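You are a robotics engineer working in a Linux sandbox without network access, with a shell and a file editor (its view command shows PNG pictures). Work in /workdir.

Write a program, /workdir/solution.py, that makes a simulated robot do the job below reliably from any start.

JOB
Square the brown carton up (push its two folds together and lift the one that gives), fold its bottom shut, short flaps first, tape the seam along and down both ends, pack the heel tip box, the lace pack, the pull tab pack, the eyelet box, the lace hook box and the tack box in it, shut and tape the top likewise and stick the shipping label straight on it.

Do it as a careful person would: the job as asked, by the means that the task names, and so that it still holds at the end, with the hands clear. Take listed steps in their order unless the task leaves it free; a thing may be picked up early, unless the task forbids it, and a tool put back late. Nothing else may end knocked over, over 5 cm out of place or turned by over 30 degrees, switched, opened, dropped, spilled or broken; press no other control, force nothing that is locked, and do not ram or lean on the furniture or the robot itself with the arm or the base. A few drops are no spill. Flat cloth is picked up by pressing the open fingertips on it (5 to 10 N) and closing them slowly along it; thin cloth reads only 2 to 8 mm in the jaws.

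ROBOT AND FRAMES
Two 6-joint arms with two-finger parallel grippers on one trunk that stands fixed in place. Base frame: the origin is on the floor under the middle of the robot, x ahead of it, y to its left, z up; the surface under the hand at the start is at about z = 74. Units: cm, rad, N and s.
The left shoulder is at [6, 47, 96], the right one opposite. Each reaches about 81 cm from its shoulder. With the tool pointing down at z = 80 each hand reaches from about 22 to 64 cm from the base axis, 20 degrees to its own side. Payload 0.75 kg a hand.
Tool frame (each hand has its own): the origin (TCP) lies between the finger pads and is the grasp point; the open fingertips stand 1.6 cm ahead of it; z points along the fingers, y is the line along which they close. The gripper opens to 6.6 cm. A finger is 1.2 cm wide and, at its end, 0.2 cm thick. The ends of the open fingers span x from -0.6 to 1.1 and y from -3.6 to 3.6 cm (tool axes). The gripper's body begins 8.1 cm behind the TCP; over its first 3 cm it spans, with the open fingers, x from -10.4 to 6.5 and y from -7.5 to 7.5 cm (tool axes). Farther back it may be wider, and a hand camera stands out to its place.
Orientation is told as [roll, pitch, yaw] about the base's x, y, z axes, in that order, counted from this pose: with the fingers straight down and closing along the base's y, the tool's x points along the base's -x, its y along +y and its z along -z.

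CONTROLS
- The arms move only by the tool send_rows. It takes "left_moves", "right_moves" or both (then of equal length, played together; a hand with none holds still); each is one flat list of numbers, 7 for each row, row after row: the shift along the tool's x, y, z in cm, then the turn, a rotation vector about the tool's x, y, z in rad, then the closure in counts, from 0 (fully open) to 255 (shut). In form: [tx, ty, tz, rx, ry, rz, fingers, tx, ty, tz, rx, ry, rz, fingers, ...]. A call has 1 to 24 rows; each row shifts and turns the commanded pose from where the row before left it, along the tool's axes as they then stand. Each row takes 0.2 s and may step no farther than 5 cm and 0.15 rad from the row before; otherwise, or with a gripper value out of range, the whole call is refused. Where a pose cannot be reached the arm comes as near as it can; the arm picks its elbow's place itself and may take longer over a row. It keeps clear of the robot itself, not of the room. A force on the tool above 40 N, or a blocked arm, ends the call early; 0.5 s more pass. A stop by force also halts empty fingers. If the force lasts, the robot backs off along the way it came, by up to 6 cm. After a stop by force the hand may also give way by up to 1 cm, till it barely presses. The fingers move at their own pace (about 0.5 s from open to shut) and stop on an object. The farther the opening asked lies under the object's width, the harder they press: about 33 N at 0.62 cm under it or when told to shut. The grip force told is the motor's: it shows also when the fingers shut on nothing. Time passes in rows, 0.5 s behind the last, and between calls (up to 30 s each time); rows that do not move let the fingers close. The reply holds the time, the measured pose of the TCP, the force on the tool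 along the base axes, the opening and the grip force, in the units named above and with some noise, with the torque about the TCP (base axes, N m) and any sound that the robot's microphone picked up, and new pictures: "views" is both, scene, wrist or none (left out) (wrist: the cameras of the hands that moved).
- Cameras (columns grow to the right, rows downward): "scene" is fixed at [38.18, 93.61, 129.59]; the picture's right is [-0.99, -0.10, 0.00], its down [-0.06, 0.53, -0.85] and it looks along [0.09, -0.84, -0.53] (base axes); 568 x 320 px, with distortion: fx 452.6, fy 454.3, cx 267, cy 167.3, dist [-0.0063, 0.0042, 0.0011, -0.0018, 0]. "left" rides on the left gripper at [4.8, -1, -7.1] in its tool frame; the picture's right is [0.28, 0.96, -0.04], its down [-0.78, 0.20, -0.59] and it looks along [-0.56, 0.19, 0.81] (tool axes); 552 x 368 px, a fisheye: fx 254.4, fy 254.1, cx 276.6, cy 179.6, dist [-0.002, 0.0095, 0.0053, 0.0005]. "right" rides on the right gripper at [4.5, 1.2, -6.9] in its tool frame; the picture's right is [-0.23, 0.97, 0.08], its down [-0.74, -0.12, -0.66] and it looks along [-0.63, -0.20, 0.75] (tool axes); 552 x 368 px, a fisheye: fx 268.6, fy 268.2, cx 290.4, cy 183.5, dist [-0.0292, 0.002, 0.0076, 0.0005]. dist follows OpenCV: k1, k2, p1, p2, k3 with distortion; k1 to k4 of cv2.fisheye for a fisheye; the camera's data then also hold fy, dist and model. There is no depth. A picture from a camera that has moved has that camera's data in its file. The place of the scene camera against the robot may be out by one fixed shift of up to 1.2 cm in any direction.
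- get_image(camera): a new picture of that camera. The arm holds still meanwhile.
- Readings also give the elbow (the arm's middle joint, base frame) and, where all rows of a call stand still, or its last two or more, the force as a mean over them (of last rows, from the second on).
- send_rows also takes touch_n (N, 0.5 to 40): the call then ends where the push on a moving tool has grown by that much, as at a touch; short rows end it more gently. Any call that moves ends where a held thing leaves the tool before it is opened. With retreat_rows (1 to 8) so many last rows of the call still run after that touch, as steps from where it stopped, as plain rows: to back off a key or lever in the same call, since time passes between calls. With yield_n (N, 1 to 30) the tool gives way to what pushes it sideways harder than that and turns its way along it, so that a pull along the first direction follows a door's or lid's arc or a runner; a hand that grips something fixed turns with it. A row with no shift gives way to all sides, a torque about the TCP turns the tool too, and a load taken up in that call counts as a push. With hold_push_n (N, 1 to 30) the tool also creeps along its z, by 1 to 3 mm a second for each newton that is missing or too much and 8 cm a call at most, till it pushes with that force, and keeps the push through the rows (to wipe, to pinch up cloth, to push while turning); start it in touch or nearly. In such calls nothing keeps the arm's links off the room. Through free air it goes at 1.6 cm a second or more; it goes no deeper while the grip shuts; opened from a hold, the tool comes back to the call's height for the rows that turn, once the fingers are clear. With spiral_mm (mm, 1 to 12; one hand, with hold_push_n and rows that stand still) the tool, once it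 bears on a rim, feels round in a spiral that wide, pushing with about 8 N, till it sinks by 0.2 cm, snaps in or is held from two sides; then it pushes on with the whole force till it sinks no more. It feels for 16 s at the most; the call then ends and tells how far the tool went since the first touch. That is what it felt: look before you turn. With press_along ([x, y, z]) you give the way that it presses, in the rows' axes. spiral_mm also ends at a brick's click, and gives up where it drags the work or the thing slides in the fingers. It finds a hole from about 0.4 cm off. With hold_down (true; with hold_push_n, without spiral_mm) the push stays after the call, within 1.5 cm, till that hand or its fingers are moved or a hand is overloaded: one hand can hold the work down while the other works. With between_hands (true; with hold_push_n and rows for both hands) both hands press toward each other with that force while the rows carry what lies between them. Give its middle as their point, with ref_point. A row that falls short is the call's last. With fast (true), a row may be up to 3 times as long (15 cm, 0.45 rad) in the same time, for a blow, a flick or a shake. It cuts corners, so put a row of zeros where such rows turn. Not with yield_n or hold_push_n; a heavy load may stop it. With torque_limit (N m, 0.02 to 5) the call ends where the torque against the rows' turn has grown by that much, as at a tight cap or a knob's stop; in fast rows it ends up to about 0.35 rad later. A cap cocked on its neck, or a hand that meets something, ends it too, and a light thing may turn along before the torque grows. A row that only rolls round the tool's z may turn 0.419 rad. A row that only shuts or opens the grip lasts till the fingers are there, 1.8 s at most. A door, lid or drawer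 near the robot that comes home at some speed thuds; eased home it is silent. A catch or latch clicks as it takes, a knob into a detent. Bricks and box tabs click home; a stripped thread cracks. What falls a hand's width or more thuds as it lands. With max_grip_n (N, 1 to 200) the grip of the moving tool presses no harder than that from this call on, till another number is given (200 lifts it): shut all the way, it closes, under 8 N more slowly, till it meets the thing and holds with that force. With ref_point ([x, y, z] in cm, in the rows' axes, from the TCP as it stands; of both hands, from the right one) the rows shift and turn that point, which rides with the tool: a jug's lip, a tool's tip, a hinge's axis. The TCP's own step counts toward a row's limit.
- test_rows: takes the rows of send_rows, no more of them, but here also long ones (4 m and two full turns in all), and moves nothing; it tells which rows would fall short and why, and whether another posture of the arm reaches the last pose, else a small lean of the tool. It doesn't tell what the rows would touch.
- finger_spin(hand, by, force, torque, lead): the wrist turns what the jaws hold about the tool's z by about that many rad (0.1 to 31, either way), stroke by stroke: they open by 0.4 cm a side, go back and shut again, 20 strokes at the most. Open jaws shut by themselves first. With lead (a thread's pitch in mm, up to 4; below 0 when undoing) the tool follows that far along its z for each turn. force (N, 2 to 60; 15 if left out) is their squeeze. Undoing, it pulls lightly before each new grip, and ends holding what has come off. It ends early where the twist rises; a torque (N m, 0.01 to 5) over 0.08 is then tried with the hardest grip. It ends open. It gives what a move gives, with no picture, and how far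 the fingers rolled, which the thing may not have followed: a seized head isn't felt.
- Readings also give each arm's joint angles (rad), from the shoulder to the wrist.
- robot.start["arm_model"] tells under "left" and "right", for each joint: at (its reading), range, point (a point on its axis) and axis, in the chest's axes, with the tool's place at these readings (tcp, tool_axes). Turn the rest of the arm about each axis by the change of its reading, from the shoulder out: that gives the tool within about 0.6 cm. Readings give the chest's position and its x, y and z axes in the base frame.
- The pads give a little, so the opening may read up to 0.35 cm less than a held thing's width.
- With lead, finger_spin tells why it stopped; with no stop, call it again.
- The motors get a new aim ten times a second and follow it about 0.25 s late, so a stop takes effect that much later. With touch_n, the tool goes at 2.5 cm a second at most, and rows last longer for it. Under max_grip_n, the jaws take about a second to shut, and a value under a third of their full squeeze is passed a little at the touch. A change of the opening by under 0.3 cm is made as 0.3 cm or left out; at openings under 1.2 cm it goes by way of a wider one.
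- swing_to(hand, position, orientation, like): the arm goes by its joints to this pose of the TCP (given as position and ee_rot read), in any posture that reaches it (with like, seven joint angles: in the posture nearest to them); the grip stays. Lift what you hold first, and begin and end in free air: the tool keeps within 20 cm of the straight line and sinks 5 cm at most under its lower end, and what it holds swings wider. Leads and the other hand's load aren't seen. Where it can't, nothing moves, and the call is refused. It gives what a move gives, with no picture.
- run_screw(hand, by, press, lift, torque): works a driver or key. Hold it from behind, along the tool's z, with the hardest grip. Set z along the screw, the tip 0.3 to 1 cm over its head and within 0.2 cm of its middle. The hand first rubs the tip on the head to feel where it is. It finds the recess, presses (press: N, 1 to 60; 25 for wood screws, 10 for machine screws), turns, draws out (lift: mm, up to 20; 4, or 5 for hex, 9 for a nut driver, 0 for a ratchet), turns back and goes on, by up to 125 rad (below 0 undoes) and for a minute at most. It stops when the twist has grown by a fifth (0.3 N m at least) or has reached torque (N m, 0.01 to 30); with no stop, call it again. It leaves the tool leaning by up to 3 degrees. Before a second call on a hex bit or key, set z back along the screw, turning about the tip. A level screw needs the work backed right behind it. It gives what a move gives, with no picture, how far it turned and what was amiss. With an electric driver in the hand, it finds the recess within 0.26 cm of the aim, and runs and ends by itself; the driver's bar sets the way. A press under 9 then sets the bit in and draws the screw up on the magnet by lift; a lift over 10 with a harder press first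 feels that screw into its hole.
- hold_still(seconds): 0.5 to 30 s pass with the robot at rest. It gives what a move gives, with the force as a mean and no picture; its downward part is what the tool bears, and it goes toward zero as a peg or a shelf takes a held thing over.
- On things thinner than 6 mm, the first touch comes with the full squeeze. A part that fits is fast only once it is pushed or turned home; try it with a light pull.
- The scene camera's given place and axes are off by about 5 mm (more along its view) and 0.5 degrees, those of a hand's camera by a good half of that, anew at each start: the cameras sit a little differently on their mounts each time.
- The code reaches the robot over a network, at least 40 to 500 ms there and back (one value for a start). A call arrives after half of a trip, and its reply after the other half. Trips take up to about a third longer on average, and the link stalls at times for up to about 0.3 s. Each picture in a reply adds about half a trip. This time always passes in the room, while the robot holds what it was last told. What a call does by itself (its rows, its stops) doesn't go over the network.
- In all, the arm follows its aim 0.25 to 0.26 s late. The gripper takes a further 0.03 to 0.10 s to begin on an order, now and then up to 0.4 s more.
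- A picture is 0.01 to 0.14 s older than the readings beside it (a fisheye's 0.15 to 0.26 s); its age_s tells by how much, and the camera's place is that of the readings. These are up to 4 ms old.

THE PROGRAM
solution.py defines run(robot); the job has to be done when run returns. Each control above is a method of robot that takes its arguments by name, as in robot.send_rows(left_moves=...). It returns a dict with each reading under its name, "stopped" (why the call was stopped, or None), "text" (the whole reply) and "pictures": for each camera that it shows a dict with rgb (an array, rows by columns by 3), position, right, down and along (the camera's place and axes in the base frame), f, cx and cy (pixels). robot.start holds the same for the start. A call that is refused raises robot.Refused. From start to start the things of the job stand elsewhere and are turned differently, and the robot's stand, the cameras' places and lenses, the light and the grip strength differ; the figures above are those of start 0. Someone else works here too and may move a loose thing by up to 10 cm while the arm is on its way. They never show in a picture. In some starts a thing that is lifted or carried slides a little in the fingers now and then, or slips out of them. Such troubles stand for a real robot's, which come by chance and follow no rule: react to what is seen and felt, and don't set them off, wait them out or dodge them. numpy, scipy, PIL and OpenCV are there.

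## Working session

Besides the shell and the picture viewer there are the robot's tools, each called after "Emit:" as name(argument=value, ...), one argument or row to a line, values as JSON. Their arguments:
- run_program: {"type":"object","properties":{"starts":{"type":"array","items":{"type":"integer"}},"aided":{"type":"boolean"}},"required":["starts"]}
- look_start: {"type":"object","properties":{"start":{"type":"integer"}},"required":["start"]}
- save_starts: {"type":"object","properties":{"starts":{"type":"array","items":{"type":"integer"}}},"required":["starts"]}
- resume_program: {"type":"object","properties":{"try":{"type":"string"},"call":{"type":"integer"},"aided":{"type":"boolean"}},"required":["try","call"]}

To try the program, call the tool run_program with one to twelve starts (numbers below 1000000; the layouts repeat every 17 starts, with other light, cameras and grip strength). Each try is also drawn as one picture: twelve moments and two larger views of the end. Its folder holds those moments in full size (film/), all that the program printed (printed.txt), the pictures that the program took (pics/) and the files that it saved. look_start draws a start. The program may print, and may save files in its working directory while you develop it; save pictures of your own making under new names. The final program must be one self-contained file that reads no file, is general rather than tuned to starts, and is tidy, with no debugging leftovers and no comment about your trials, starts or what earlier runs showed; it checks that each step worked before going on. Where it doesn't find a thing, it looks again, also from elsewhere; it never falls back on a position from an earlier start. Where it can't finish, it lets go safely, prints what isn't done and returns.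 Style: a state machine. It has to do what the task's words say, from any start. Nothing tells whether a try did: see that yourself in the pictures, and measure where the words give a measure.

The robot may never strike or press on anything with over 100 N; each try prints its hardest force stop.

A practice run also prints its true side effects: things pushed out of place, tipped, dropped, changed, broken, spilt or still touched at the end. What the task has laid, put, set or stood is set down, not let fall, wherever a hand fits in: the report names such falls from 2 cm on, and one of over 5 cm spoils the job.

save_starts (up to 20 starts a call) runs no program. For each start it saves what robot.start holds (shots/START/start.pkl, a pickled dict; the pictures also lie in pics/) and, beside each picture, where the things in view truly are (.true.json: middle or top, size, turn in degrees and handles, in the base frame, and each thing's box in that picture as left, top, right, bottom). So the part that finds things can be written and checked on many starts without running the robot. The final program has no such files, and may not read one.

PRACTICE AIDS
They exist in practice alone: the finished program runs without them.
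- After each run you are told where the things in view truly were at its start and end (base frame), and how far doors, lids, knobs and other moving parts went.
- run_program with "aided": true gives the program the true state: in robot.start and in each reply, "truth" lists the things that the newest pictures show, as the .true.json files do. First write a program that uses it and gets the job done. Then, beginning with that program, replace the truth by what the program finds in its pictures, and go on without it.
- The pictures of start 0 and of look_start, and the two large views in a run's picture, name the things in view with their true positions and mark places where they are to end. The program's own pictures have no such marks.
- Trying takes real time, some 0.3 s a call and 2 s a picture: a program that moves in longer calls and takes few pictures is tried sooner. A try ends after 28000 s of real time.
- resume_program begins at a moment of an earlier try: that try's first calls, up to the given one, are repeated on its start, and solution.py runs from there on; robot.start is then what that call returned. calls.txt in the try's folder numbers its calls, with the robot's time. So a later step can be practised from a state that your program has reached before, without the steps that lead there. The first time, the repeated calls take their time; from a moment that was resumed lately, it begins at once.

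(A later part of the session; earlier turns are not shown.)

View /workdir/tmp/m.png

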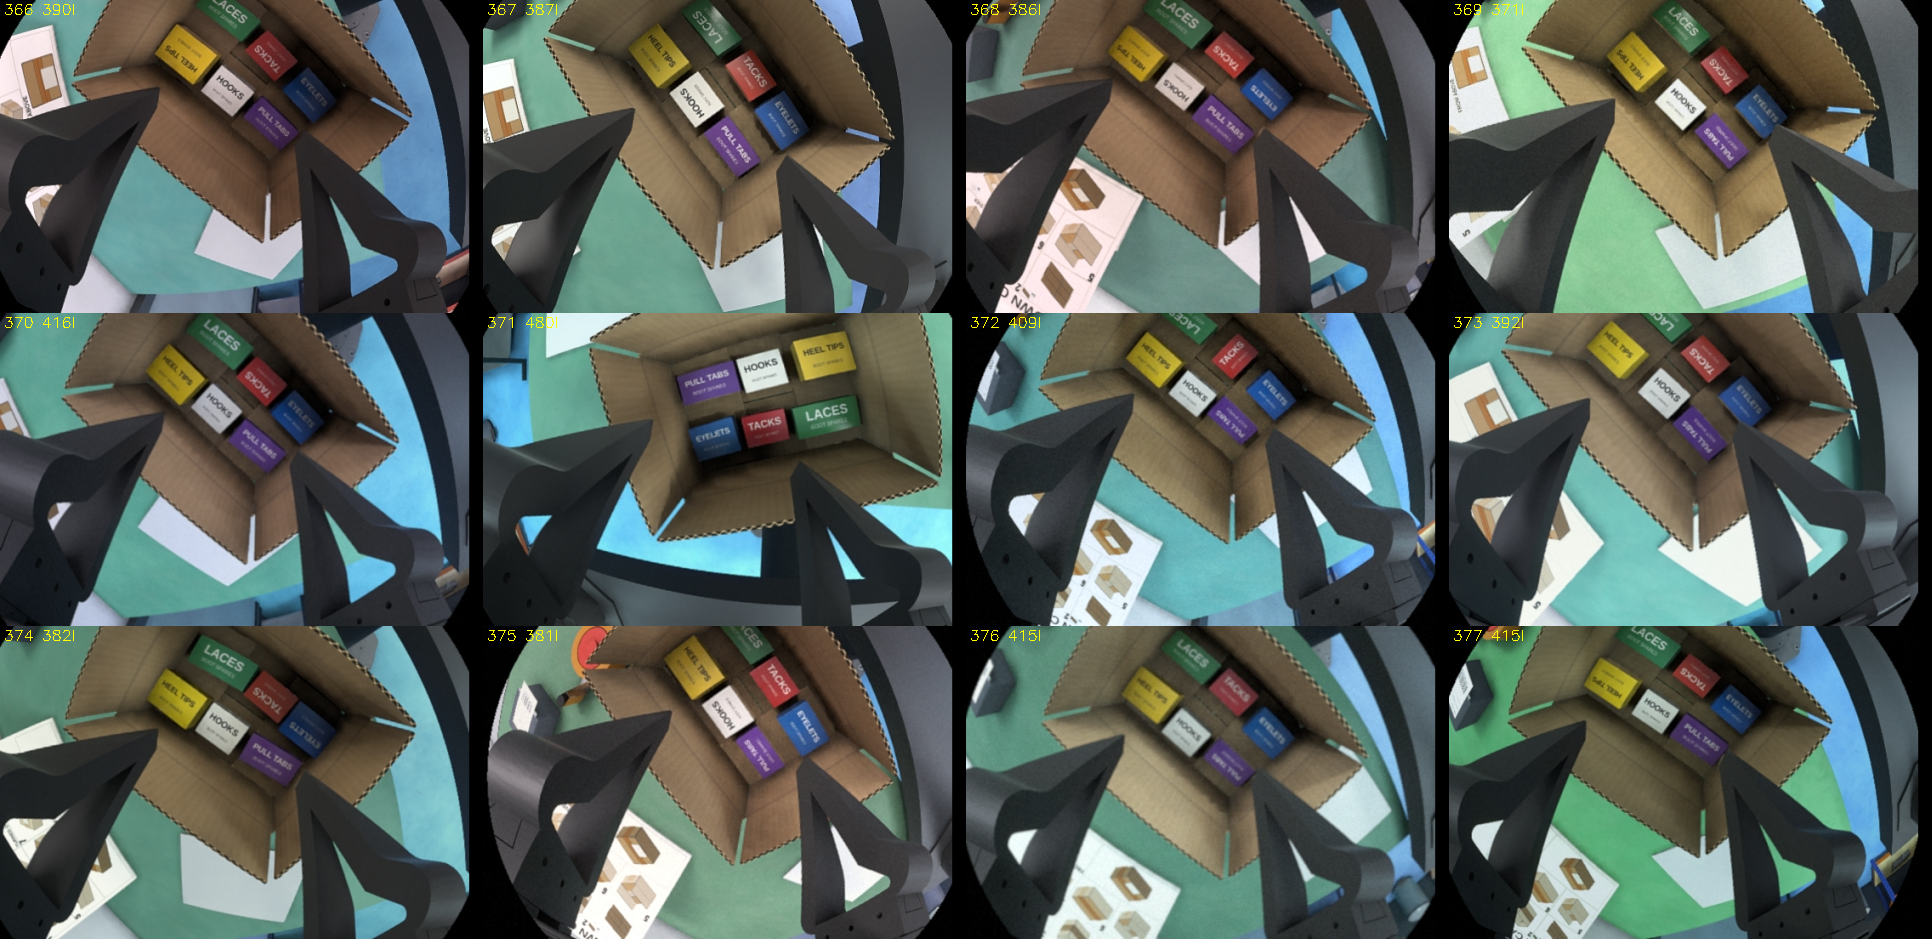

